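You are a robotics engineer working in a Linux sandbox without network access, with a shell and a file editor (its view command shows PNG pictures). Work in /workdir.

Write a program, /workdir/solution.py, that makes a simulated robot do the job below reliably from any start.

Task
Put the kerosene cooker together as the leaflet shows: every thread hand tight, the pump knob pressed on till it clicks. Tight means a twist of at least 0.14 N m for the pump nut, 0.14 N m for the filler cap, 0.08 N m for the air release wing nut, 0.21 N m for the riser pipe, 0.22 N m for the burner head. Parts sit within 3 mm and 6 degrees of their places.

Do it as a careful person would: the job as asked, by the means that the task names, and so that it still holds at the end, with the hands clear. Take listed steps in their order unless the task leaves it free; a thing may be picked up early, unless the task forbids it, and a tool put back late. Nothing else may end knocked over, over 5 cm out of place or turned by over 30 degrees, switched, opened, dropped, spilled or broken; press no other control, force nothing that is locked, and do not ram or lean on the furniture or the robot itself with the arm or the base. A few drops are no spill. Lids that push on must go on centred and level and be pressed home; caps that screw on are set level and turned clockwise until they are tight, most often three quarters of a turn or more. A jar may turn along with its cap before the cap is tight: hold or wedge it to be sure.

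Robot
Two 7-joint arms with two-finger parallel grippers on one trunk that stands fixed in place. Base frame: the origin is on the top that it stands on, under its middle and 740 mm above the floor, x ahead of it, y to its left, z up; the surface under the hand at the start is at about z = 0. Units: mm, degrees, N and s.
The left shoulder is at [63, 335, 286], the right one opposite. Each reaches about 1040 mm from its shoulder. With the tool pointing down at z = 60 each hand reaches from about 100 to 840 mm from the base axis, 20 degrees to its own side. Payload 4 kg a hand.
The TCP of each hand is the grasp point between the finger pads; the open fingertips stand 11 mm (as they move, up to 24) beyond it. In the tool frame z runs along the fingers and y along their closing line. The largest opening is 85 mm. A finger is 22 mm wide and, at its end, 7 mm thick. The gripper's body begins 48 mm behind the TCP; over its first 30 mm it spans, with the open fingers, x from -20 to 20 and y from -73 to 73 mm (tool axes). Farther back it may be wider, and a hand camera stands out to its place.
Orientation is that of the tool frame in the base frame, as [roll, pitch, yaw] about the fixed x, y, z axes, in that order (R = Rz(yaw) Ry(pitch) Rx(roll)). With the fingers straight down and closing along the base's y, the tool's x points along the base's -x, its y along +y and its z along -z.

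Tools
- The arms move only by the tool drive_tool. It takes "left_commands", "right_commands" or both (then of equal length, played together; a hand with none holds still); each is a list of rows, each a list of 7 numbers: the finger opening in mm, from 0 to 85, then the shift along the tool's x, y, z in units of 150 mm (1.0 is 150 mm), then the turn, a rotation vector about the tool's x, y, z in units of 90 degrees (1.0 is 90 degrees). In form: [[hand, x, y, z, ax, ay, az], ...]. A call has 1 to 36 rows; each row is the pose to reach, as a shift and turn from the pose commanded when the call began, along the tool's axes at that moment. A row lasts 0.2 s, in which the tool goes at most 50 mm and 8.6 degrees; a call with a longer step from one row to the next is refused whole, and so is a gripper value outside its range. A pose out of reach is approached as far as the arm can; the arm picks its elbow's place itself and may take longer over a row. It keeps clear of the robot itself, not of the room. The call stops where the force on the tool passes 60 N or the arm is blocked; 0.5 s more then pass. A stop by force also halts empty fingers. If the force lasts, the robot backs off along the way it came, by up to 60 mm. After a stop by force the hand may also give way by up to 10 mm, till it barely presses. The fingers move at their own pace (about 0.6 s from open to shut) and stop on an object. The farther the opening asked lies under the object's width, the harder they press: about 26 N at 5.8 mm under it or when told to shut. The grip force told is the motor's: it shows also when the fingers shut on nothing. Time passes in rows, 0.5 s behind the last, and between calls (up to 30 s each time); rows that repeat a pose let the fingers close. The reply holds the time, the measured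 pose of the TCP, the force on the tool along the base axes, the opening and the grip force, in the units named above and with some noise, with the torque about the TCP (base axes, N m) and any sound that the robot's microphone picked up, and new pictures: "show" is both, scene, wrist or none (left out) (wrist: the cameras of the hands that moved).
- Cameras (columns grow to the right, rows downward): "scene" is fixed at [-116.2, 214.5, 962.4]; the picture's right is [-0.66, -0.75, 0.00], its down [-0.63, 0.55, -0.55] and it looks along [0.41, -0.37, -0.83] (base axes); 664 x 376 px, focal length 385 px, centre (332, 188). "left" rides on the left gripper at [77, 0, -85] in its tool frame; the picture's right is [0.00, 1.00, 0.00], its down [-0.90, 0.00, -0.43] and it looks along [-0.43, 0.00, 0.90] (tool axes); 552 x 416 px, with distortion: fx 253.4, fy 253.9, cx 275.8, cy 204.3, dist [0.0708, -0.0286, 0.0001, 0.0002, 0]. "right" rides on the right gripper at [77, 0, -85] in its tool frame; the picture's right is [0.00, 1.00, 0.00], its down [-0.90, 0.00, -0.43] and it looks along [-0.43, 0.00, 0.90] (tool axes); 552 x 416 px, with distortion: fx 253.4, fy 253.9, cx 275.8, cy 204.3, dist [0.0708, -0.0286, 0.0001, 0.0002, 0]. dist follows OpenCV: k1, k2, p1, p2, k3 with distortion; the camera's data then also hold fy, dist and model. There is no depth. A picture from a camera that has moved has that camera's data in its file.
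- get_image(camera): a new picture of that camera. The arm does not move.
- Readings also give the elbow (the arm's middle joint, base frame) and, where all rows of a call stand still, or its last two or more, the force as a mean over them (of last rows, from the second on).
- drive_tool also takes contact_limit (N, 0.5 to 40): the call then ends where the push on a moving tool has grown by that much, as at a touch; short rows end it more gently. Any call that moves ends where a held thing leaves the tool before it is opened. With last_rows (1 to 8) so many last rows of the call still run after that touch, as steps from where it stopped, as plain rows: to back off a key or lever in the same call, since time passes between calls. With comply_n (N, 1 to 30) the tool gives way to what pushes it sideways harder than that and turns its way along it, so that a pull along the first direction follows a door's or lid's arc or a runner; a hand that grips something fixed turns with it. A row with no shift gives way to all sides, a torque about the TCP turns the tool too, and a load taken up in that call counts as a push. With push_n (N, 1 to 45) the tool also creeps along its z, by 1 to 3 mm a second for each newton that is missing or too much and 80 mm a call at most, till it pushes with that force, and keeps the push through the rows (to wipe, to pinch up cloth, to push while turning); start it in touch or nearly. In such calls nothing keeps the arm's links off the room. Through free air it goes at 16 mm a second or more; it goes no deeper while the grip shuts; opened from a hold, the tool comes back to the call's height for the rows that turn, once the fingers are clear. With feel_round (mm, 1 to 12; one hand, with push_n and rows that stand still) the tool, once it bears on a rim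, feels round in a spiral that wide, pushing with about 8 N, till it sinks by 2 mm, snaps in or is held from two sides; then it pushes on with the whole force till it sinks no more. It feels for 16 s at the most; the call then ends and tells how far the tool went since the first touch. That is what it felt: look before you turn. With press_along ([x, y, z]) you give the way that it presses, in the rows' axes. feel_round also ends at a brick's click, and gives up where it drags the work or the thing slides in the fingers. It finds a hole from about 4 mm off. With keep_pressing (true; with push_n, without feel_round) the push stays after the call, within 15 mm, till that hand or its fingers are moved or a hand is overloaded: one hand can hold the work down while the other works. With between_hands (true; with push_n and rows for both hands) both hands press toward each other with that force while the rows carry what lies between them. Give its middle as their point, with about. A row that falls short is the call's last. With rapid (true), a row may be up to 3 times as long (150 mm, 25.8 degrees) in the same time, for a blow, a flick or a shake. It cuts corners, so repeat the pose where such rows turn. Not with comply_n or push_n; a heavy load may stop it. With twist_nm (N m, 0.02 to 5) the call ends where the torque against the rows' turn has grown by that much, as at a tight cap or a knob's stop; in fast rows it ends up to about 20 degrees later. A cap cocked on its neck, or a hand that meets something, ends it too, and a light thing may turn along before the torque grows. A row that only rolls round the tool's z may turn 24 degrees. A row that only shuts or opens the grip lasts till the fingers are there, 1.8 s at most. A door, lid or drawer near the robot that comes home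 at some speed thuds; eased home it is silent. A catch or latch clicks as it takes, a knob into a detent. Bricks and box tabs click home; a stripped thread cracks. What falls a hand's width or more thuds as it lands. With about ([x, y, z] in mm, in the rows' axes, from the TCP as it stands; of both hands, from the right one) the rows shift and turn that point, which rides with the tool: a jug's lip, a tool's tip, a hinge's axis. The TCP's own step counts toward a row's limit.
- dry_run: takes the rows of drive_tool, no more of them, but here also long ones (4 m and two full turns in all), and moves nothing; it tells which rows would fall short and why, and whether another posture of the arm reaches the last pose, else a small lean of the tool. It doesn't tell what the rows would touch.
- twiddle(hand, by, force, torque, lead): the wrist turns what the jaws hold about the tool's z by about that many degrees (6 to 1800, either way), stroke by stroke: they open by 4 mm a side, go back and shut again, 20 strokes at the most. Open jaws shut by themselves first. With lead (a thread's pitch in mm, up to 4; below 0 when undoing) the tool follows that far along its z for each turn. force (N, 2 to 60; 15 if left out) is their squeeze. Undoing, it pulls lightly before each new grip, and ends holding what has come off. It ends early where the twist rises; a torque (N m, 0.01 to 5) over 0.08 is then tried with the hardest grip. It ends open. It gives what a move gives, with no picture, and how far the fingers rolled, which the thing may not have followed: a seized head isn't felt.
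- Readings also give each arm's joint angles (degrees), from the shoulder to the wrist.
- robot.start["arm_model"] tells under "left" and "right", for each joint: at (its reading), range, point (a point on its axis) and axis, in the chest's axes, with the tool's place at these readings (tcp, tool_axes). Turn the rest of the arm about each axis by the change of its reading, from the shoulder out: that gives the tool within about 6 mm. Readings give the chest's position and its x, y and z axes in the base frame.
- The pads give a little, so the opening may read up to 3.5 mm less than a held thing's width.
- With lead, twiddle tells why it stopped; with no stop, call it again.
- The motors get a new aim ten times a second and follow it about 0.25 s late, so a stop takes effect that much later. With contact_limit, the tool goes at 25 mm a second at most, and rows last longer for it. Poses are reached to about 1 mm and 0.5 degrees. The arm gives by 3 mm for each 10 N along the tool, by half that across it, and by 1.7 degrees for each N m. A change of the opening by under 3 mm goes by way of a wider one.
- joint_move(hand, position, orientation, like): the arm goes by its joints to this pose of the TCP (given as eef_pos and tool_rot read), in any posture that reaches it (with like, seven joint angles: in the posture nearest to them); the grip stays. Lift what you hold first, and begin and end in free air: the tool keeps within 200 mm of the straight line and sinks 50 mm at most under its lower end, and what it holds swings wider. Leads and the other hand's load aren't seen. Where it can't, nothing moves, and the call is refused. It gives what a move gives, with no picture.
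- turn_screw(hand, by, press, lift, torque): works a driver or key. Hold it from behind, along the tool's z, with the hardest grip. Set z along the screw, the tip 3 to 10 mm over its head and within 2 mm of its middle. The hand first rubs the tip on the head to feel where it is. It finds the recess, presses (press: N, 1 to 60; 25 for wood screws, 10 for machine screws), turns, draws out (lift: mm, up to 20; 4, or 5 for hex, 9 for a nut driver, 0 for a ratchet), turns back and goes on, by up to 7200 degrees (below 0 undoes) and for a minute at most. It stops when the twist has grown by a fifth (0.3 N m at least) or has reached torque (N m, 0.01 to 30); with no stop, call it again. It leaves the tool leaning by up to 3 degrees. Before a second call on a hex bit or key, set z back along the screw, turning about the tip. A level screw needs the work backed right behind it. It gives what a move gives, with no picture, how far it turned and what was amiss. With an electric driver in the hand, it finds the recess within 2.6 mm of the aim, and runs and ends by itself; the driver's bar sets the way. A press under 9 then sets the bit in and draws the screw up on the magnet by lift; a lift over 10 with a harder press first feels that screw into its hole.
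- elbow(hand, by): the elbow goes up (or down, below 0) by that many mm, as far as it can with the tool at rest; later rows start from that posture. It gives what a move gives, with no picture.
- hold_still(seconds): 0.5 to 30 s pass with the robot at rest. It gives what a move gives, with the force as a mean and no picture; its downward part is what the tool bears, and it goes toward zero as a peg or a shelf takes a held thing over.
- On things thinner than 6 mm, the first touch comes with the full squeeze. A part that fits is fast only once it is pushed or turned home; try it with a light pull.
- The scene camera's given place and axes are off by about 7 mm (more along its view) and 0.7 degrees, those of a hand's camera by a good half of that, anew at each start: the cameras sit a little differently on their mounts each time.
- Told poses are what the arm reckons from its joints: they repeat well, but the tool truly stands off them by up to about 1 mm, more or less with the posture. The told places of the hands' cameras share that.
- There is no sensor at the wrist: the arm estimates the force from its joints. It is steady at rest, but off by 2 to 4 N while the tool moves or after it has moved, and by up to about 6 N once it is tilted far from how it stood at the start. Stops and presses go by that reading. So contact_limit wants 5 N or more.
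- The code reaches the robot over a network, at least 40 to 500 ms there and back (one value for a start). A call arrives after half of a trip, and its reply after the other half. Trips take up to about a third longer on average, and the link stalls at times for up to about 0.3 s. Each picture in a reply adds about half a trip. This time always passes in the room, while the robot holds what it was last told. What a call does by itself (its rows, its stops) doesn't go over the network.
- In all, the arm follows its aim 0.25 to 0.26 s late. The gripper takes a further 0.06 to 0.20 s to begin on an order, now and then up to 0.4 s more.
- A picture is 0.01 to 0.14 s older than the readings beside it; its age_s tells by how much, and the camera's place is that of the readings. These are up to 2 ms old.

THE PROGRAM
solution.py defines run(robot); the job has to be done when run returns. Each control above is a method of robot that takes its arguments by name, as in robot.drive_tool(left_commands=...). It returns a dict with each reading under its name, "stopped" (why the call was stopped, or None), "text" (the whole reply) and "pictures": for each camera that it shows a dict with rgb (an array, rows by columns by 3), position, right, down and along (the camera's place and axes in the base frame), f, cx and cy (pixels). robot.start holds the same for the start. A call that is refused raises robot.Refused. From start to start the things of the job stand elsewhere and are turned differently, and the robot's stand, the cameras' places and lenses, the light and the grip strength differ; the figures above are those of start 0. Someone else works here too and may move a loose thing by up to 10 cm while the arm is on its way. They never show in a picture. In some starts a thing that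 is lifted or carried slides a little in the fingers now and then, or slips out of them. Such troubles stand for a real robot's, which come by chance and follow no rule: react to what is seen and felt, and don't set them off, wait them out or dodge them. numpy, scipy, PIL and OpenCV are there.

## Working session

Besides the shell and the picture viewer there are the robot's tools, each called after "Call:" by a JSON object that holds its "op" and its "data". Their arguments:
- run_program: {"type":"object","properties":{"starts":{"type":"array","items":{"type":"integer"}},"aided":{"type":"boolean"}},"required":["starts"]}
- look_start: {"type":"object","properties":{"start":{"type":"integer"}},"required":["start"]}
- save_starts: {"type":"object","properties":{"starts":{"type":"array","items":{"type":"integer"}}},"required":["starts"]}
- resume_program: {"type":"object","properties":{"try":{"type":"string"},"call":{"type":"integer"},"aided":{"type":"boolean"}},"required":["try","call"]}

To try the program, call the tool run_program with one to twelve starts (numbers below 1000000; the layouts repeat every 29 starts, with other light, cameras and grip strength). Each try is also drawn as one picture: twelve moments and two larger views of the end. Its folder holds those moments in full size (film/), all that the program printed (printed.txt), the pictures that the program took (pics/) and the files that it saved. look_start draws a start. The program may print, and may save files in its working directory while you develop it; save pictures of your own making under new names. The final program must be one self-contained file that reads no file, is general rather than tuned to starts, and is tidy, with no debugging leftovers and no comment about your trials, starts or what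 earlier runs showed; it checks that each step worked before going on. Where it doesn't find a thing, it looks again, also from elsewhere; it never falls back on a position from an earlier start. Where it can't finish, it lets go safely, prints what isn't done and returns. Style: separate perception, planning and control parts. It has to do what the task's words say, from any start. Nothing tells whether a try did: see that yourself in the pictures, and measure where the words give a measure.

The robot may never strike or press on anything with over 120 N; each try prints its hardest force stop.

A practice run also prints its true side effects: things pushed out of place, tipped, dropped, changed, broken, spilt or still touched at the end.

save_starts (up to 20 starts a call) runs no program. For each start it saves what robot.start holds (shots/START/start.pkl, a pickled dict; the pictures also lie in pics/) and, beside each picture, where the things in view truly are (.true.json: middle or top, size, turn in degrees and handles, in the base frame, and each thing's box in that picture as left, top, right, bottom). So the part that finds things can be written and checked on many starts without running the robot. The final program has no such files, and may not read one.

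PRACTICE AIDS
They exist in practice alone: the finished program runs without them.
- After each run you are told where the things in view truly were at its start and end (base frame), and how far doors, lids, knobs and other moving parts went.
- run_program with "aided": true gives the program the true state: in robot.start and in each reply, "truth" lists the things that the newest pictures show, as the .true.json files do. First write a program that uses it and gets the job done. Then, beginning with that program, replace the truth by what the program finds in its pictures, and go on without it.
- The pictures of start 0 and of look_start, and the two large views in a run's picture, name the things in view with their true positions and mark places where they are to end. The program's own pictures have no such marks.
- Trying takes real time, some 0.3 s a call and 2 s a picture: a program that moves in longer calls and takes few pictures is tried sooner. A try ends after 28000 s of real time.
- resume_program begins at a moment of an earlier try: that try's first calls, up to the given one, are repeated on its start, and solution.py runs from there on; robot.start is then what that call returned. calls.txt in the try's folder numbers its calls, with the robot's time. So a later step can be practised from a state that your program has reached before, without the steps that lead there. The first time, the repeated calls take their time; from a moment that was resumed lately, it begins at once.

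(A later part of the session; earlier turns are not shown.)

```bash
cd /workdir/src; cat e_calib.py e_find.py
```

```text
def remounted(view, change, pose):
    """Where a body would have to be for the view to show it as a camera moved by `change` does."""
    return view.pose @ inverse(change) @ inverse(view.pose) @ pose


def calibrate_on_pads(views):
    """Correct the mount of a hand's camera from pictures of its own finger pads."""
    lens, offsets = views[0].lens, lattice(*[span(14, 1.5)] * 3)
    match = sum(edge_match(view, pads(view.width), view.tool, shifted(view.tool, -offsets @ view.tool[:3, :3].T), (), 6)[0]
                for view in views)
    lens.mount = shift(*offsets[np.argmax(match)]) @ lens.mount
    fit = fit_edges(lambda v: [(view, pads(view.width), remounted(view, nudge(v), view.tool), ()) for view in views],
                    np.zeros(6), [2, 2, 2, 0.3, 0.3, 0.3], (3, 2, 1.5, 1, 0.8, 0.8))
    lens.mount = lens.mount @ nudge(fit.values)
    return fit


def calibrate_on_tank(views, tank, scenery):
    """Correct the mount of a hand's camera, and the tank's pose with it, from views all around the tank."""
    def moved(values):
        return tank @ shift(*values[:2]) @ turn(Z, values[2])

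    fit = fit_edges(lambda v: [(view, TANK.solids, remounted(view, nudge(v[3:]), moved(v)), blockers(view, TANK, tank, scenery)) for view in views],
                    np.zeros(9), [3, 3, 2, 1.5, 1.5, 1.5, 0.5, 0.5, 0.5], (5, 4, 3, 2, 1.5, 1, 0.8, 0.8))
    views[0].lens.mount = views[0].lens.mount @ nudge(fit.values[3:])
    return moved(fit.values), fit


def likeness(colours, colour):
    """How well colours fit one that glare may wash out or shade deepen, from 0 to 1."""
    tint = np.array(colour[:2])
    depth = np.clip(colours[..., :2] @ tint / (tint @ tint), 0.55, 1.35)
    off = np.linalg.norm(colours[..., :2] - depth[..., None] * tint, axis=-1) / (0.08 + 0.11 * np.linalg.norm(tint))
    return np.exp(-0.5 * off ** 2 - 0.5 * ((colours[..., 2] - colour[2]) / 0.65) ** 2)


class Chart:
    """Pictures laid out on the table around a point, as seen from above."""

    def __init__(self, views, middle, radius, step=3.0):
        self.views, self.step = views, step
        count = len(span(radius, step))
        self.cells = (lattice(span(radius, step), span(radius, step), [0]) + [*middle[:2], 0]).reshape(count, count, 3)

    def layers(self, height):
        """For each view: the rows and columns that it covers, their colours, and which of them it shows well."""
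        for view in self.views:
            steep = np.linalg.norm(self.cells[..., :2] - view.eye[:2], axis=-1) < 1.25 * (view.eye[2] - height)
            if steep.sum() > 100:
                window = ndimage.find_objects(steep.astype(int))[0]
                pixels = view.project(self.cells[window] + height * Z)
                yield window, sample(view.colour, pixels), steep[window] & view.shows(pixels)

    def blend(self, height, measure):
        """The mean of a measure over the views, in which the lower values count more: what one view hides, another shows."""
        total, weight = np.zeros((2, *self.cells.shape[:2]), np.float32)
        for window, colours, shown in self.layers(height):
            total[window] += shown * np.sqrt(measure(colours, shown))
            weight[window] += shown
        return (total / (weight + 0.15)) ** 2

    def oddness(self, colours, shown):
        """How much each cell differs from its surroundings."""
        filled = np.where(shown[..., None], colours, colours[tuple(ndimage.distance_transform_edt(~shown, return_indices=True)[1])])
        around = cv2.medianBlur(np.uint8(np.clip(filled * 80 + 128, 0, 255)), 2 * int(42 / self.step) + 1)
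        off = (((colours - (around - 127.5) / 80) / (0.16, 0.16, 0.4)) ** 2).sum(-1)
        return off / (off + 1)

    def peaks(self, score, apart, least):
        tops = np.argwhere((score == ndimage.maximum_filter(score, int(2 * apart / self.step))) & (score > least))
        return [(score[tuple(top)], self.cells[tuple(top)]) for top in tops]

    def outline_poses(self, kind, height, lying=np.eye(4), period=None, count=2):
        """The poses in which the outline of a large thing best covers its colour, and nothing else of that colour."""
        alike = self.blend(height, lambda colours, _: likeness(colours, kind.colour))
        half, found = int((kind.radius + 25) / self.step), []
        for spin in np.arange(0, period or kind.period, 5):
            pose = turn(Z, spin) @ lying @ shift(*-kind.middle)
            inside = np.zeros((2 * half + 1,) * 2, np.uint8)
            inside[tuple(np.round(carry(pose, kind.points)[:, :2] / self.step).astype(int).T + half)] = 1
            inside = cv2.morphologyEx(inside, cv2.MORPH_CLOSE, disc(2))
            rim = cv2.dilate(inside, disc(int(18 / self.step))) - inside
            score = cv2.filter2D(alike, -1, np.float32(inside / inside.sum() - 0.7 * rim / rim.sum()), borderType=cv2.BORDER_CONSTANT)
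            found += [(value, shift(*cell) @ pose) for value, cell in self.peaks(score, 60, 0.5 * score.max() + 0.01)]
        poses = []
        for _, pose in sorted(found, key=lambda entry: -entry[0]):
            if all(flat_distance(carry(pose, kind.middle), carry(other, kind.middle)) > 60 for other in poses):
                poses.append(pose)
        return poses[:count]


def floor_under(points, scenery):
    """The height of the table, or of the board, under each point."""
    floor = np.zeros(len(points))
    for thing in scenery:
        if thing.kind is BOARD:
            floor[BOARD.solids[0].distance(carry(inverse(thing.pose), points) * [1, 1, 0] + Z) < 0] = BOARD.hull[:, 2].max()
    return floor


def settled(kind, pose, scenery):
    """The pose raised or lowered until the thing touches the table or the board."""
    points = carry(pose, kind.points)
    return shift(z=(floor_under(points, scenery) - points[:, 2]).max()) @ pose


def blockers(view, kind, pose, scenery):
    """The bodies that may stand between a camera and a thing."""
    sight = beads([carry(pose, kind.middle), view.eye], 15)
    return [thing.body for thing in scenery if thing.kind not in (BOARD, STAND)
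            and np.linalg.norm(sight - thing.middle, axis=1).min() < thing.kind.radius + kind.radius]


def best_views(views, kind, pose, scenery, count):
    """The views that show most of a thing, favouring near ones and different directions."""
    points, worth = carry(pose, kind.hull[::max(1, len(kind.hull) // 24)]), {}
    for view in views:
        seen = view.shows(view.project(points)) & (carry(inverse(view.pose), points)[:, 2] > 30)
        if seen.mean() > 0.4:
            seen &= ~hidden(points, view.eye, blockers(view, kind, pose, scenery))
            worth[view] = seen.mean() ** 2 / np.linalg.norm(view.eye - points.mean(0))
    chosen = []
    while worth and len(chosen) < count:
        chosen.append(max(worth, key=worth.get))
        worth = {view: value * min(1.0, 0.6 + angle_between(view.eye - points.mean(0), chosen[-1].eye - points.mean(0)) / 60)
                 for view, value in worth.items() if view is not chosen[-1] and value > 0.3 * worth[chosen[-1]]}
    return chosen


def slide_to_edges(views, kind, pose, reach, scenery):
    """The pose shifted along the table to where its edges fit best, and how well they do."""
    pixel = max(np.linalg.norm(view.eye - pose[:3, 3]) / view.focal[0] for view in views)
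    step = max(1.5 * pixel, reach / 9)
    trials = shifted(pose, lattice(span(reach, step), span(reach, step), [0]))
    spacing = max(3.0, kind.radius / pixel / 8)
    sums, counts = zip(*(edge_match(view, kind.solids, pose, trials, blockers(view, kind, pose, scenery), spacing) for view in views))
    best = np.argmax(sum(sums))
    return trials[best], sum(sums)[best] / (sum(counts) + 10)


def colour_match(views, kind, pose, scenery):
    """The share of a thing's visible surface that has its colour."""
    every = max(1, len(kind.skin[0]) // 250)
    points, normals = carry(pose, kind.skin[0][::every]), kind.skin[1][::every] @ pose[:3, :3].T
    total = weight = 0.0
    for view in views:
        facing, pixels = (unit(view.eye - points) * normals).sum(1), view.project(points)
        seen = (facing > 0.3) & view.shows(pixels) & (sample(view.rgb, pixels).min(1) < 235)
        seen[seen] = ~hidden((points + 0.3 * normals)[seen], view.eye, [(kind.solids, pose), *blockers(view, kind, pose, scenery)])
        total += facing[seen] @ likeness(sample(view.colour, pixels[seen]), kind.colour)
        weight += facing[seen].sum()
    return (total + 1) / (weight + 4)


def refine(views, kind, pose, scenery, slack, sigmas=(2.5, 1.5, 1.0, 0.8), pivot=None):
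    """Fit a thing's pose to the pictures; `slack` gives its freedom along and about the base's axes."""
    centre = shift(*carry(pose, kind.middle if pivot is None else pivot))
    front = {view: blockers(view, kind, pose, scenery) for view in views}

    def moved(values):
        return centre @ nudge(values) @ inverse(centre) @ pose

    fit = fit_edges(lambda values: [(view, kind.solids, moved(values), front[view]) for view in views], np.zeros(6), slack, sigmas)
    return moved(fit.values), fit


def appraise(views, kind, pose, scenery, slack, **options):
    """The thing at its fitted pose; its quality joins what its edges and its colour say."""
    pose, fit = refine(views, kind, pose, scenery, slack, **options)
    thing = Thing(kind, pose, fit.support * fit.count / (fit.count + 15) * min(1.0, 0.35 + 1.3 * colour_match(views, kind, pose, scenery)))
    thing.fit = fit
    return thing


def resting_poses(kind, spot, scenery):
    """The ways in which a small part may lie at a spot, each with whether it lies level."""
    ways = []
    for tilt in kind.rests:
        level = tilt in (0, 180)
        spins = np.arange(0, 360, 24) if not level else np.arange(0, kind.period, 20) if kind.period else [0]
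        ways += [(turn(Z, spin) @ turn(X, tilt), level) for spin in spins]
    reach = np.linalg.norm(kind.hull[kind.hull[:, 2] < 1, :2], axis=1).max() + 8
    ring = np.array([bearing(side) for side in range(0, 360, 6)])
    raised = floor_under(spot + reach * ring, scenery) > 0
    if 0 < raised.mean() < 0.65:
        ways += [(turn(np.cross(unit(ring[raised].sum(0)), Z), tilt), False) for tilt in (12, 23)]
    poses = []
    for axes, level in ways:
        pose = shift(*spot[:2]) @ axes @ shift(*-kind.middle)
        if level and 0 < raised.mean() < 1:
            lowest = carry(pose, kind.hull)[:, 2].min()
            poses += [(shift(z=floor - lowest) @ pose, True) for floor in (0, BOARD.hull[:, 2].max())]
        else:
            poses.append((settled(kind, pose, scenery), level))
    if kind is WASHER and raised.any():
        poses.append((shift(*spot[:2], BOARD.hull[:, 2].max() + STAND.hull[:, 2].max()), True))
    return poses


def identify(views, kind, spot, scenery, reach=14):
    """The best account of a small part near a spot, or None."""
    views = best_views(views, kind, settled(kind, shift(*spot[:2]), scenery), scenery, 4)
    if not views:
        return None
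    trials = sorted(((*slide_to_edges(views, kind, pose, reach, scenery), level) for pose, level in resting_poses(kind, spot, scenery)),
                    key=lambda trial: -trial[1])
    things = []
    for level in (True, False):
        for pose, match, _ in [trial for trial in trials if trial[2] == level][:2]:
            if match > max(0.1, 0.7 * trials[0][1]):
                lean = 0.01 if level else 6
                things.append(appraise(views, kind, pose, scenery, [3, 3, 0.3 if level else 1.5, lean, lean, 12]))
                things[-1].level = level
    return max(things, key=lambda thing: thing.quality * thing.fit.count ** 0.3 * (1 if tilt_of(thing.pose) < 1 else 0.92), default=None)


def find_large(views, chart, kind, height, scenery):
    """The likeliest pose of a large thing that stands level on the table, or None."""
    things = []
    for pose in chart.outline_poses(kind, height, period=min(kind.period, 90) if kind is TANK else None):
        pose = shift(z=-pose[2, 3]) @ pose
        seen = best_views(views, kind, pose, scenery, 5)
        if seen:
            spins = np.arange(0, 360, 6) if kind is TANK else span(45, 5) if kind is PAN_SUPPORT else span(6, 2)
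            pose = max((slide_to_edges(seen[:3], kind, pose @ turn(Z, spin), 18, scenery) for spin in spins), key=lambda trial: trial[1])[0]
            things.append(appraise(seen, kind, pose, scenery, [4, 4, 0.01, 0.01, 0.01, 3], sigmas=(3, 2, 1.5, 1, 0.8)))
    return max(things, key=lambda thing: thing.quality, default=None)


def find_small(views, chart, kinds, scenery, allowed):
    """Match small parts to the places where something stands out from the table or the board."""
    odd = cv2.GaussianBlur(chart.blend(12, chart.oddness), (0, 0), 7 / chart.step)
    spots = [cell for _, cell in sorted(chart.peaks(odd, 20, 0.12), key=lambda peak: -peak[0]) if allowed(cell)]
    alike = {kind: cv2.GaussianBlur(chart.blend(12, lambda colours, _: likeness(colours, kind.colour)), (0, 0), 5 / chart.step) for kind in kinds}
    things = []
    for spot in spots:
        index = tuple(np.round((spot - chart.cells[0, 0])[:2] / chart.step).astype(int))
        near = tuple(slice(max(0, k - 3), k + 4) for k in index)
        things += [identify(views, kind, spot, scenery) for kind in kinds if alike[kind][near].max() > 0.15]
    return [thing for thing in things if thing], spots, odd
```

```bash
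cd /workdir/src; cat f_kin.py g_room.py h_arm.py i_route.py j_survey.py; cd ..; ls; cat build.sh c1.py
```

```text
class Linkage:
    """The kinematics of one arm: a shoulder, an elbow and a wrist, with the elbow kept on top."""

    MARGINS = np.array([5, 5, 5, 5, 8, 4, 8])

    def __init__(self, model, chest):
        points, axes = np.array(model["point"]) + chest, unit(model["axis"])
        tool = pose_of(np.array(model["tcp"]) + chest, Rotation.from_matrix(np.array(model["tool_axes"]).T).as_matrix())
        self.shoulder = np.array([*points[0, :2], points[1, 2]])
        self.upper, self.fore = np.linalg.norm(points[3] - points[1]), np.linalg.norm(points[5] - points[3])
        self.hand = np.linalg.norm(tool[:3, 3] - points[5])
        self.low, self.high = np.array(model["range"]).T + np.outer([1, -1], self.MARGINS)
        self.signs, reached = np.zeros(7), np.eye(4)
        for k, (axis, angle) in enumerate(zip(axes, model["at"])):
            own = Y if k % 2 else Z
            self.signs[k] = np.sign(axis @ reached[:3, :3] @ own)
            reached = reached @ turn(own, self.signs[k] * angle)
        self.flange = reached[:3, :3].T @ tool[:3, :3]

    def solve(self, pose):
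        """The joint angles for a pose of the tool, or None."""
        reach = pose[:3, 3] - self.hand * pose[:3, 2] - self.shoulder
        span, out = np.linalg.norm(reach), math.hypot(reach[0], reach[1])
        bend = (span ** 2 - self.upper ** 2 - self.fore ** 2) / (2 * self.upper * self.fore)
        if abs(bend) > 0.97 or out < 90:
            return None
        bend, swing = math.acos(bend), math.atan2(reach[1], reach[0])
        lean = math.atan2(out, reach[2]) - math.atan2(self.fore * math.sin(bend), self.upper + self.fore * math.cos(bend))
        (c, s), (cp, sp) = (math.cos(swing), math.sin(swing)), (math.cos(lean + bend), math.sin(lean + bend))
        rest = np.array([[c * cp, s * cp, -sp], [-s, c, 0], [c * sp, s * sp, cp]]) @ pose[:3, :3] @ self.flange.T
        side = 1 if rest[0, 2] > -0.3 * abs(rest[1, 2]) else -1
        joints = self.signs * np.degrees([
            swing, lean, 0, bend, math.atan2(side * rest[1, 2], side * rest[0, 2]),
            side * math.acos(np.clip(rest[2, 2], -1, 1)), math.atan2(side * rest[2, 1], -side * rest[2, 0])])
        return joints if (joints >= self.low).all() and (joints <= self.high).all() else None

    def bones(self, joints):
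        """The shoulder, elbow and wrist, and the pose of the tool."""
        reached, points = pose_of(self.shoulder), []
        for k, (angle, length) in enumerate(zip(self.signs * joints, (0, self.upper, 0, self.fore, 0, self.hand, 0))):
            reached = reached @ turn(Y if k % 2 else Z, angle) @ shift(z=length)
            points.append(reached[:3, 3])
        return np.array(points[0:5:2]), reached @ pose_of(axes=self.flange)


class Room:
    """What stands in the hands' way: the things that are known, and the space that no picture shows to be free."""

    CELL, CORNER, SHAPE = 10.0, np.array([-500.0, -1250.0]), (165, 250)
    TALL, UNSEEN = 275.0, 700.0     # the heights to allow for on the table and beyond it

    def __init__(self, mast_top):
        self.cells = self.CORNER + self.CELL * lattice(*map(np.arange, self.SHAPE))
        self.ceiling = np.full(len(self.cells), self.UNSEEN)
        self.table = np.zeros(len(self.cells), bool)
        self.mast = np.concatenate([beads([(0, 0, 0), (0, 0, 110)]) + 30 * bearing(60 * k) for k in range(6)]
                                   + [beads([(0, 0, 110), mast_top])])
        self.things = []
        self.refresh()

    def carve(self, view):
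        """Wherever a line of sight reaches the bare table, the space above that line is free."""
        near = np.flatnonzero(np.linalg.norm(self.cells - view.eye[:2], axis=1) < 750)
        for level in (250, 200, 150, 100, 60, 30, 15, 0):
            if level < view.eye[2] - 60:
                free = near[sample(view.bare, view.project(np.c_[self.cells[near], np.full(len(near), level)])) > 250]
                self.ceiling[free] = np.minimum(self.ceiling[free], level)
        self.table[free] = True
        self.ceiling[near] = np.where(np.linalg.norm(self.cells[near] - view.tool[:2, 3], axis=1) < 135,
                                      np.minimum(self.ceiling[near], self.TALL), self.ceiling[near])

    def inland(self):
        """How far each cell lies inside the outline of all the table that was seen."""
        if self.table.sum() < 50:
            return np.full(len(self.cells), -1.0)
        sides = ConvexHull(self.cells[self.table]).equations
        return -(self.cells @ sides[:, :2].T + sides[:, 2]).max(1)

    def explain(self, points, margin):
        """Take whatever hides the table near these points to be something known."""
        near = cKDTree(points[:, :2]).query(self.cells, distance_upper_bound=margin)[0] < margin
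        self.ceiling[near] = 0

    def refresh(self, without=None):
        """Gather the obstacles anew, leaving out the thing that is being handled."""
        self.cloud = np.concatenate([[(0, 0, -100)], *(thing.points for thing in self.things if thing is not without)])
        self.tree = cKDTree(self.cloud)
        heights = np.minimum(self.ceiling, np.where(self.inland() > 10, self.TALL, self.UNSEEN))
        self.heights = ndimage.maximum_filter(ndimage.minimum_filter(heights.reshape(self.SHAPE), 2), 3)

    def height_at(self, points):
        index = np.round((points[:, :2] - self.CORNER) / self.CELL).astype(int)
        return self.heights[tuple(np.clip(index, 0, np.subtract(self.SHAPE, 1)).T)]

    def trespass(self, points):
        """How many of the points lie in space that isn't known to be free."""
        return int((points[:, 2] < self.height_at(points)).sum())

    def crowding(self, points, margin=30):
        """A penalty for points that come close to known things or the table, or into unknown space."""
        gaps = np.minimum(self.tree.query(points, distance_upper_bound=margin)[0], np.clip(points[:, 2], 0, margin))
        return ((1 - gaps / margin) ** 2).sum() + 0.3 * self.trespass(points)

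    def clearance(self, tool, width):
        """The gap between the hand and the nearest known thing, up to 20 mm."""
        local = carry(inverse(tool), self.cloud)
        local = local[(np.abs(local[:, :2]) < 120).all(1) & (local[:, 2] < 45)]
        return min([20.0] + [plate.distance(local).min() for plate in hand_solids(width) if len(local)])


class Setback(Exception):
    """A step didn't work out as planned."""


class Arm:
    """One arm with its hand and camera; `aim` is the pose that the tool was last told to take."""

    def __init__(self, robot, side):
        self.robot, self.side = robot, side
        self.linkage = Linkage(robot.start["arm_model"][side], np.array(robot.start["chest position"]))
        self.foot = self.linkage.shoulder * [1, 1, 0]
        self.note(robot.start)
        self.aim, self.opening = self.pose, min(85.0, self.width)
        self.told_mount = inverse(self.pose) @ camera_pose(robot.start["pictures"][side])
        self.lens = Lens(self.told_mount)

    def note(self, reply):
        read = {key[len(self.side) + 1:]: value for key, value in reply.items() if key.startswith(self.side)}
        self.pose = pose_of(read["eef_pos"], Rotation.from_euler("xyz", read["tool_rot"], degrees=True).as_matrix())
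        self.joints, self.width = np.array(read["joint angles"]), read["width"]
        self.force, self.torque = np.array(read["ft_force"]), np.array(read["wrist_torque"])
        self.fell_short = any("out of reach" in key for key in read)
        self.reply = reply

    def call(self, control, **arguments):
        try:
            self.note(getattr(self.robot, control)(**arguments))
        except self.robot.Refused as refusal:
            raise Setback(f"the {self.side} arm refused a move ({refusal})") from None
        return self.reply["stopped"]

    def swing(self, joints, pose):
        """Go to a posture by the joints."""
        angles = Rotation.from_matrix(pose[:3, :3]).as_euler("xyz", degrees=True)
        stopped = self.call("joint_move", hand=self.side, position=pose[:3, 3].tolist(),
                            orientation=angles.tolist(), like=joints.tolist())
        self.aim = self.pose if stopped else pose
        if stopped:
            raise Setback(f"the {self.side} arm was stopped on its way ({stopped})")

    def drive(self, poses, **options):
        """Lead the tool through the poses, a row each; tell why it stopped early, if it did."""
        for first in range(0, len(poses), 36):
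            steps = [inverse(self.aim) @ pose for pose in poses[first:first + 36]]
            rows = [[float(v) for v in (self.opening, *step[:3, 3] / 150, *rotation_vector(step) / 90)] for step in steps]
            stopped = self.call("drive_tool", **{self.side + "_commands": rows}, **options)
            self.aim = self.pose if stopped or self.fell_short else self.aim @ steps[-1]
            if self.fell_short and np.linalg.norm((self.pose - poses[first + len(steps) - 1])[:3, 3]) > 3 and not stopped:
                raise Setback(f"the {self.side} arm fell short of its aim")
            if stopped:
                return stopped
        return None

    def glide(self, pose, pace=35, **options):
        """Go to a pose along a straight line, at most `pace` millimetres a row."""
        change = inverse(self.aim) @ pose
        way, twist = change[:3, 3], rotation_vector(change)
        rolls_only = np.abs([*way, *twist[:2]]).max() < 1e-6
        count = max(1, math.ceil(np.linalg.norm(way) / pace), math.ceil(np.linalg.norm(twist) / (23 if rolls_only else 8)))
        return self.drive([self.aim @ shift(*way * k / count) @ turn(twist, k / count) for k in range(1, count + 1)], **options)

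    def grip(self, opening):
        self.opening = min(85.0, opening)
        self.drive([self.aim])

    def look(self):
        self.drive([self.aim], show="wrist")
        picture = self.reply["pictures"][self.side]
        tool = pose_of(self.pose[:3, 3], camera_pose(picture)[:3, :3] @ self.told_mount[:3, :3].T)
        return View(picture, self.lens, tool, self.width)


CRUISE = 335.0      # height of the tool's centre on its way from place to place


def skeleton(linkage, joints):
    """Points along the middle of an arm, from its foot to its palm, and the pose of its tool."""
    bones, tool = linkage.bones(joints)
    return beads([bones[0] * [1, 1, 0], *bones, carry(tool, (0, 0, -60))]), tool


def robot_gap(room, linkage, joints, width, others):
    """How much room an arm has to spare toward its own foot, the camera mast and the other arm's points."""
    line, tool = skeleton(linkage, joints)
    hand = carry(tool, hand_points(width))
    return min(cdist(hand, line[:22]).min() - 58, cdist(hand, room.mast).min() - 45, cdist(line[12:], room.mast).min() - 90,
               cdist(hand, others).min() - 62, cdist(line, others).min() - 132)


def waypoints(linkage, pose, cruise):
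    """Postures that lead from a pose up to cruising height and then to a comfortable distance."""
    rises = [shift(z=rise) @ pose for rise in np.arange(cruise - pose[2, 3], 30, -20)]
    above = next((joints for joints in map(linkage.solve, rises) if joints is not None), None)
    out = (pose[:3, 3] - linkage.shoulder) * [1, 1, 0]
    spot = linkage.shoulder * [1, 1, 0] + unit(out) * np.clip(np.linalg.norm(out), 300, 480) + cruise * Z
    easy = linkage.solve(hand_down(spot, heading(out)))
    if easy is not None:
        easy[6] = linkage.solve(pose)[6]
    return [via for via in ([], [above], [easy], [above, easy]) if all(joints is not None for joints in via)]


def plan_route(room, linkage, start, goal, width, load, others):
    """The postures to pass on the way from the joints `start` to the pose `goal`, and how tight that way is."""
    moving = np.concatenate([hand_points(width), load])
    cruise = CRUISE + max(0.0, moving[:, 2].max() - 40)
    known = {}

    def cost(a, b):
        key = a.tobytes() + b.tobytes()
        if key not in known:
            known[key] = 0.0
            for joints in np.linspace(a, b, 3 + int(np.abs(b - a)[:6].max() / 3 + abs(b - a)[6] / 15))[1:-1]:
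                line, tool = skeleton(linkage, joints)
                known[key] += room.crowding(np.concatenate([carry(tool, moving), line[30:-12] - 50 * Z]))
                known[key] += max(0.0, -robot_gap(room, linkage, joints, width, others))
        return known[key]

    here, end = linkage.bones(start)[1], linkage.solve(goal)
    outs = waypoints(linkage, here, cruise) if linkage.solve(here) is not None else [[]]
    routes = sorted(([start, *out, *back[::-1], end] for out in outs for back in waypoints(linkage, goal, cruise)), key=len)
    best, least = None, math.inf
    for route in routes:
        if 0.3 * len(route) < least:
            total = 0.3 * len(route) + sum(cost(a, b) for a, b in itertools.pairwise(route))
            best, least = (route, total) if total < least else (best, least)
    return [joints for a, b in itertools.pairwise(best) for joints in gentle_steps(linkage, a, b)], least - 0.3 * len(best)


def gentle_steps(linkage, a, b):
    """Split a move of the joints until the tool stays near the straight line in each piece."""
    path = np.array([linkage.bones(joints)[1][:3, 3] for joints in np.linspace(a, b, 9)])
    strays = np.linalg.norm(path - np.linspace(path[0], path[-1], 9), axis=1).max() > 140
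    if strays or path[:, 2].min() < path[[0, -1], 2].min() - 30:
        return gentle_steps(linkage, a, (a + b) / 2) + gentle_steps(linkage, (a + b) / 2, b)
    return [b]


class Coverage:
    """Chooses where to take the next picture of the table from."""

    def __init__(self, room, arms, views):
        self.room, self.picked = room, np.flatnonzero((np.indices(room.SHAPE) % 3 == 0).all(0))
        self.points = np.c_[room.cells[self.picked], np.zeros(len(self.picked))]
        self.counts = sum(self.covered(view) for view in views).astype(float)
        self.stands = []
        for arm in arms:
            trial = copy.copy(next(view for view in views if view.lens is arm.lens and view.width > 80))
            for out, side, roll in itertools.product((290, 380, 470, 560), span(110, 14), (0, -80, 80, -150, 150)):
                trial.tool = hand_down(arm.foot + out * bearing(side) + (CRUISE - 20) * Z, side + roll)
                if arm.linkage.solve(trial.tool) is not None:
                    self.stands.append((arm, trial.tool, self.covered(trial)))

    def covered(self, view):
        steep = np.linalg.norm(self.points[:, :2] - view.eye[:2], axis=1) < 0.95 * view.eye[2]
        return steep & view.shows(view.project(self.points))

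    def add(self, view):
        self.counts += self.covered(view)

    def ranked(self, middle, radius):
        """The stands that would add something to what is known around a point, the best first."""
        near = np.linalg.norm(self.points[:, :2] - middle[:2], axis=1) < radius
        inland = self.room.inland()[self.picked]
        cluttered = ndimage.maximum_filter(self.room.ceiling.reshape(self.room.SHAPE), 3).ravel()[self.picked] > 0
        worth = near * np.where(self.counts == 0, inland > -120, cluttered * (inland > 0) * (self.counts < 4) * 2 / (1 + self.counts))
        gains = [worth @ covered for _, _, covered in self.stands]
        return [(gains[k], *self.stands[k][:2]) for k in np.argsort(gains)[::-1]]


base1.py
build.sh
c1.py
cam.py
dev.py
e1.py
e10.py
e2.py
e3.py
e4.py
e5.py
e6.py
e7.py
e8.py
e9.py
f1.py
f2.py
g1.py
g2.py
g3.py
g4.py
g5.py
g6.py
g7.py
mont.py
pics
pre.py
runs
shots
solution.py
src
start0
t1.py
t2.py
t3.py
t4.py
t5.py
t6.py
t7.py
t8.py
tab.py
tankdims.py
tmp
cat src/a_head.py src/b_shapes.py src/c_hand.py src/c_shapes0.py src/d_view.py src/e_calib.py src/f_kin.py src/g_room.py src/h_arm.py src/i_route.py src/j_survey.py $1 > solution.py
import pickle
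LOGF = open('log.txt', 'w'); SHOTS = []
def log(*a): print(*a, file=LOGF, flush=True)
np.set_printoptions(precision=2, suppress=True, linewidth=200)
def run(robot):
    try: job(robot)
    finally:
        for s in SHOTS: s['picture'] = {**s['picture'], 'rgb': cv2.imencode('.png', np.asarray(s['picture']['rgb']))[1]}
        pickle.dump(SHOTS, open('shots.pkl', 'wb'))
def job(robot):
    arms = [Arm(robot, h) for h in ('left', 'right')]
    room = Room(robot.start['pictures']['scene']['position'])
    known = {t['name']: t for t in robot.start['truth']}
    ALL = list(robot.start['truth'])
    def look(a, tag):
        v = a.look()
        SHOTS.append(dict(tag=tag, side=a.side, picture=a.reply['pictures'][a.side], tool=v.tool, width=a.width, mount=a.lens.mount, truth=a.reply.get('truth')))
        for t in a.reply.get('truth') or []:
            known[t['name']] = t
            if not any(u['name'] == t['name'] and u['centre'] == t['centre'] for u in ALL): ALL.append(t)
        return v
    other = lambda a: arms[a is arms[0]]
    line = lambda a: skeleton(a.linkage, a.joints)[0]
    def go(a, goal):
        route, tight = plan_route(room, a.linkage, a.joints, goal, 85, np.zeros((0, 3)), line(other(a)))
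        t0 = a.reply['time_s']
        if tight > 20: log('too tight', a.side, goal[:3, 3], tight); return False
        for j in route: a.swing(j, goal if j is route[-1] else a.linkage.bones(j)[1])
        log('go', a.side, goal[:3, 3], len(route), round(tight, 1), a.reply['time_s'], a.joints.round()); return True
    def free(a, pose, others, margin=10):
        pts = carry(pose, hand_points(85))
        return a.linkage.solve(pose) is not None and room.trespass(pts - margin * Z) == 0 and room.clearance(pose, 85) > 15 and robot_gap(room, a.linkage, a.linkage.solve(pose), 85, others) > 10
    views = []
    for a in arms:
        way = -np.sign(a.joints[6] * a.linkage.signs[6]); vs = []
        for w in (85, 45, 12):
            if vs: a.opening = w; a.glide(a.aim @ turn(Z, 60 * way))
            vs.append(look(a, 'first'))
        a.grip(85)
        f = calibrate_on_pads(vs); log('pads', f.support, a.joints)
        for s in SHOTS:
            if s['side'] == a.side: s['mount'] = a.lens.mount
        for v in vs: v.mask_fingers()
        a.lens.learn_table(vs)
        for v in vs: room.carve(v)
        views += vs
    tank = np.array(known['cooker tank']['centre'])
    def park(a):
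        sg = 1 if a.side == 'left' else -1
        for b in range(45, -31, -15):
            g = hand_down(a.foot + 320 * bearing(b * sg) + CRUISE * Z, b * sg)
            if free(a, g, line(other(a))):
                if flat_distance(g[:, 3], a.pose[:, 3]) > 30: go(a, g)
                return
    foot = lambda a: beads([a.foot, a.foot + 600 * Z])
    def visit(a, g, tag):
        if not free(a, g, foot(other(a))): return None
        try:
            if not free(a, g, line(other(a))) or not go(a, g):
                park(other(a))
                if not free(a, g, line(other(a))) or not go(a, g): return None
        except Setback as e: log('SETBACK', e); return None
        v = look(a, tag).mask_fingers(); room.carve(v); return v
    cover = Coverage(room, arms, views)
    for k in range(16):
        room.refresh(); v = None
        for gain, a, g in cover.ranked(tank, 600):
            if gain < 12: break
            v = visit(a, g, 'survey')
            if v: log('gain', gain); break
        if not v: break
        cover.add(v)
    class T: pass
    def add(pts):
        t = T(); t.points = pts; room.things.append(t); room.explain(pts, 30)
    for t in [t for t in ALL if t['name'] in NAMES.values() or t['name'] in ('rod holder', 'parts board')]:
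        if t['name'] == 'parts board': P = shift(*t['centre'][:2]) @ turn(Z, t['yaw']); add(carry(P, Plate(rectangle(-150, 150, 0, 8), -150, 150).skin(8)[0])); continue
        lo, hi = t['foot_top_z']; r = t['size'][0] / 2 + (12 if t['name'] == 'cooker tank' else 0)
        if t['name'] == 'rod holder': add(carry(shift(*t['centre'][:2]) @ turn(Z, t['yaw']), Plate(rectangle(-130, 130, 0, 40), -28, 28).skin(6)[0])); continue
        add(post([(r if t['tilt'] < 30 else 33, lo), (r if t['tilt'] < 30 else 33, hi)], t['centre'][:2]).skin(5)[0])
    b = known.get('fibre washer')
    if b and 'parts board' not in known: room.explain(carry(shift(*b['centre'][:2]) @ turn(Z, b['yaw']) @ shift(88, 111), lattice(span(135, 10), span(150, 10), [0])), 30)
    for a in arms: room.explain(a.foot[None], 90)
    room.refresh()
    for a in arms:
        az = heading(tank - a.foot)
        for roll in (-120, 0, 120): visit(a, hand_down([*tank[:2], 175], az + roll), 'tank')
    rng = np.random.RandomState(int(abs(tank[0] * 7 + tank[1])))
    names = [n for n in known if n in NAMES.values() and n not in ('cooker tank',)]
    chosen = [n for n in names if known[n]['tilt'] > 3] + list(rng.choice(names, 3, replace=False))
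    for n in dict.fromkeys(chosen):
        t = known[n]; p = np.array(t['centre']); top = t['foot_top_z'][1]
        a = min(arms, key=lambda a: abs(flat_distance(p, a.foot) - 420)); az = heading(p - a.foot); last = None
        for roll in ((-120, 0, 120) if t['tilt'] > 3 else (rng.uniform(-120, 120),)):
            for out in (0, 40, 80):
                if visit(a, hand_down(p * [1, 1, 0] + out * bearing(az) + (top + 100) * Z, az + roll), 'close ' + n): last = a.aim; break
        if last is not None:
            for z in (30, 60):
                low = shift(z=z - 100) @ last
                if free(a, low, line(other(a)), 0):
                    try: a.glide(low); look(a, 'near ' + n); a.glide(last)
                    except Setback as e: log('SETBACK', e)
                    break
```

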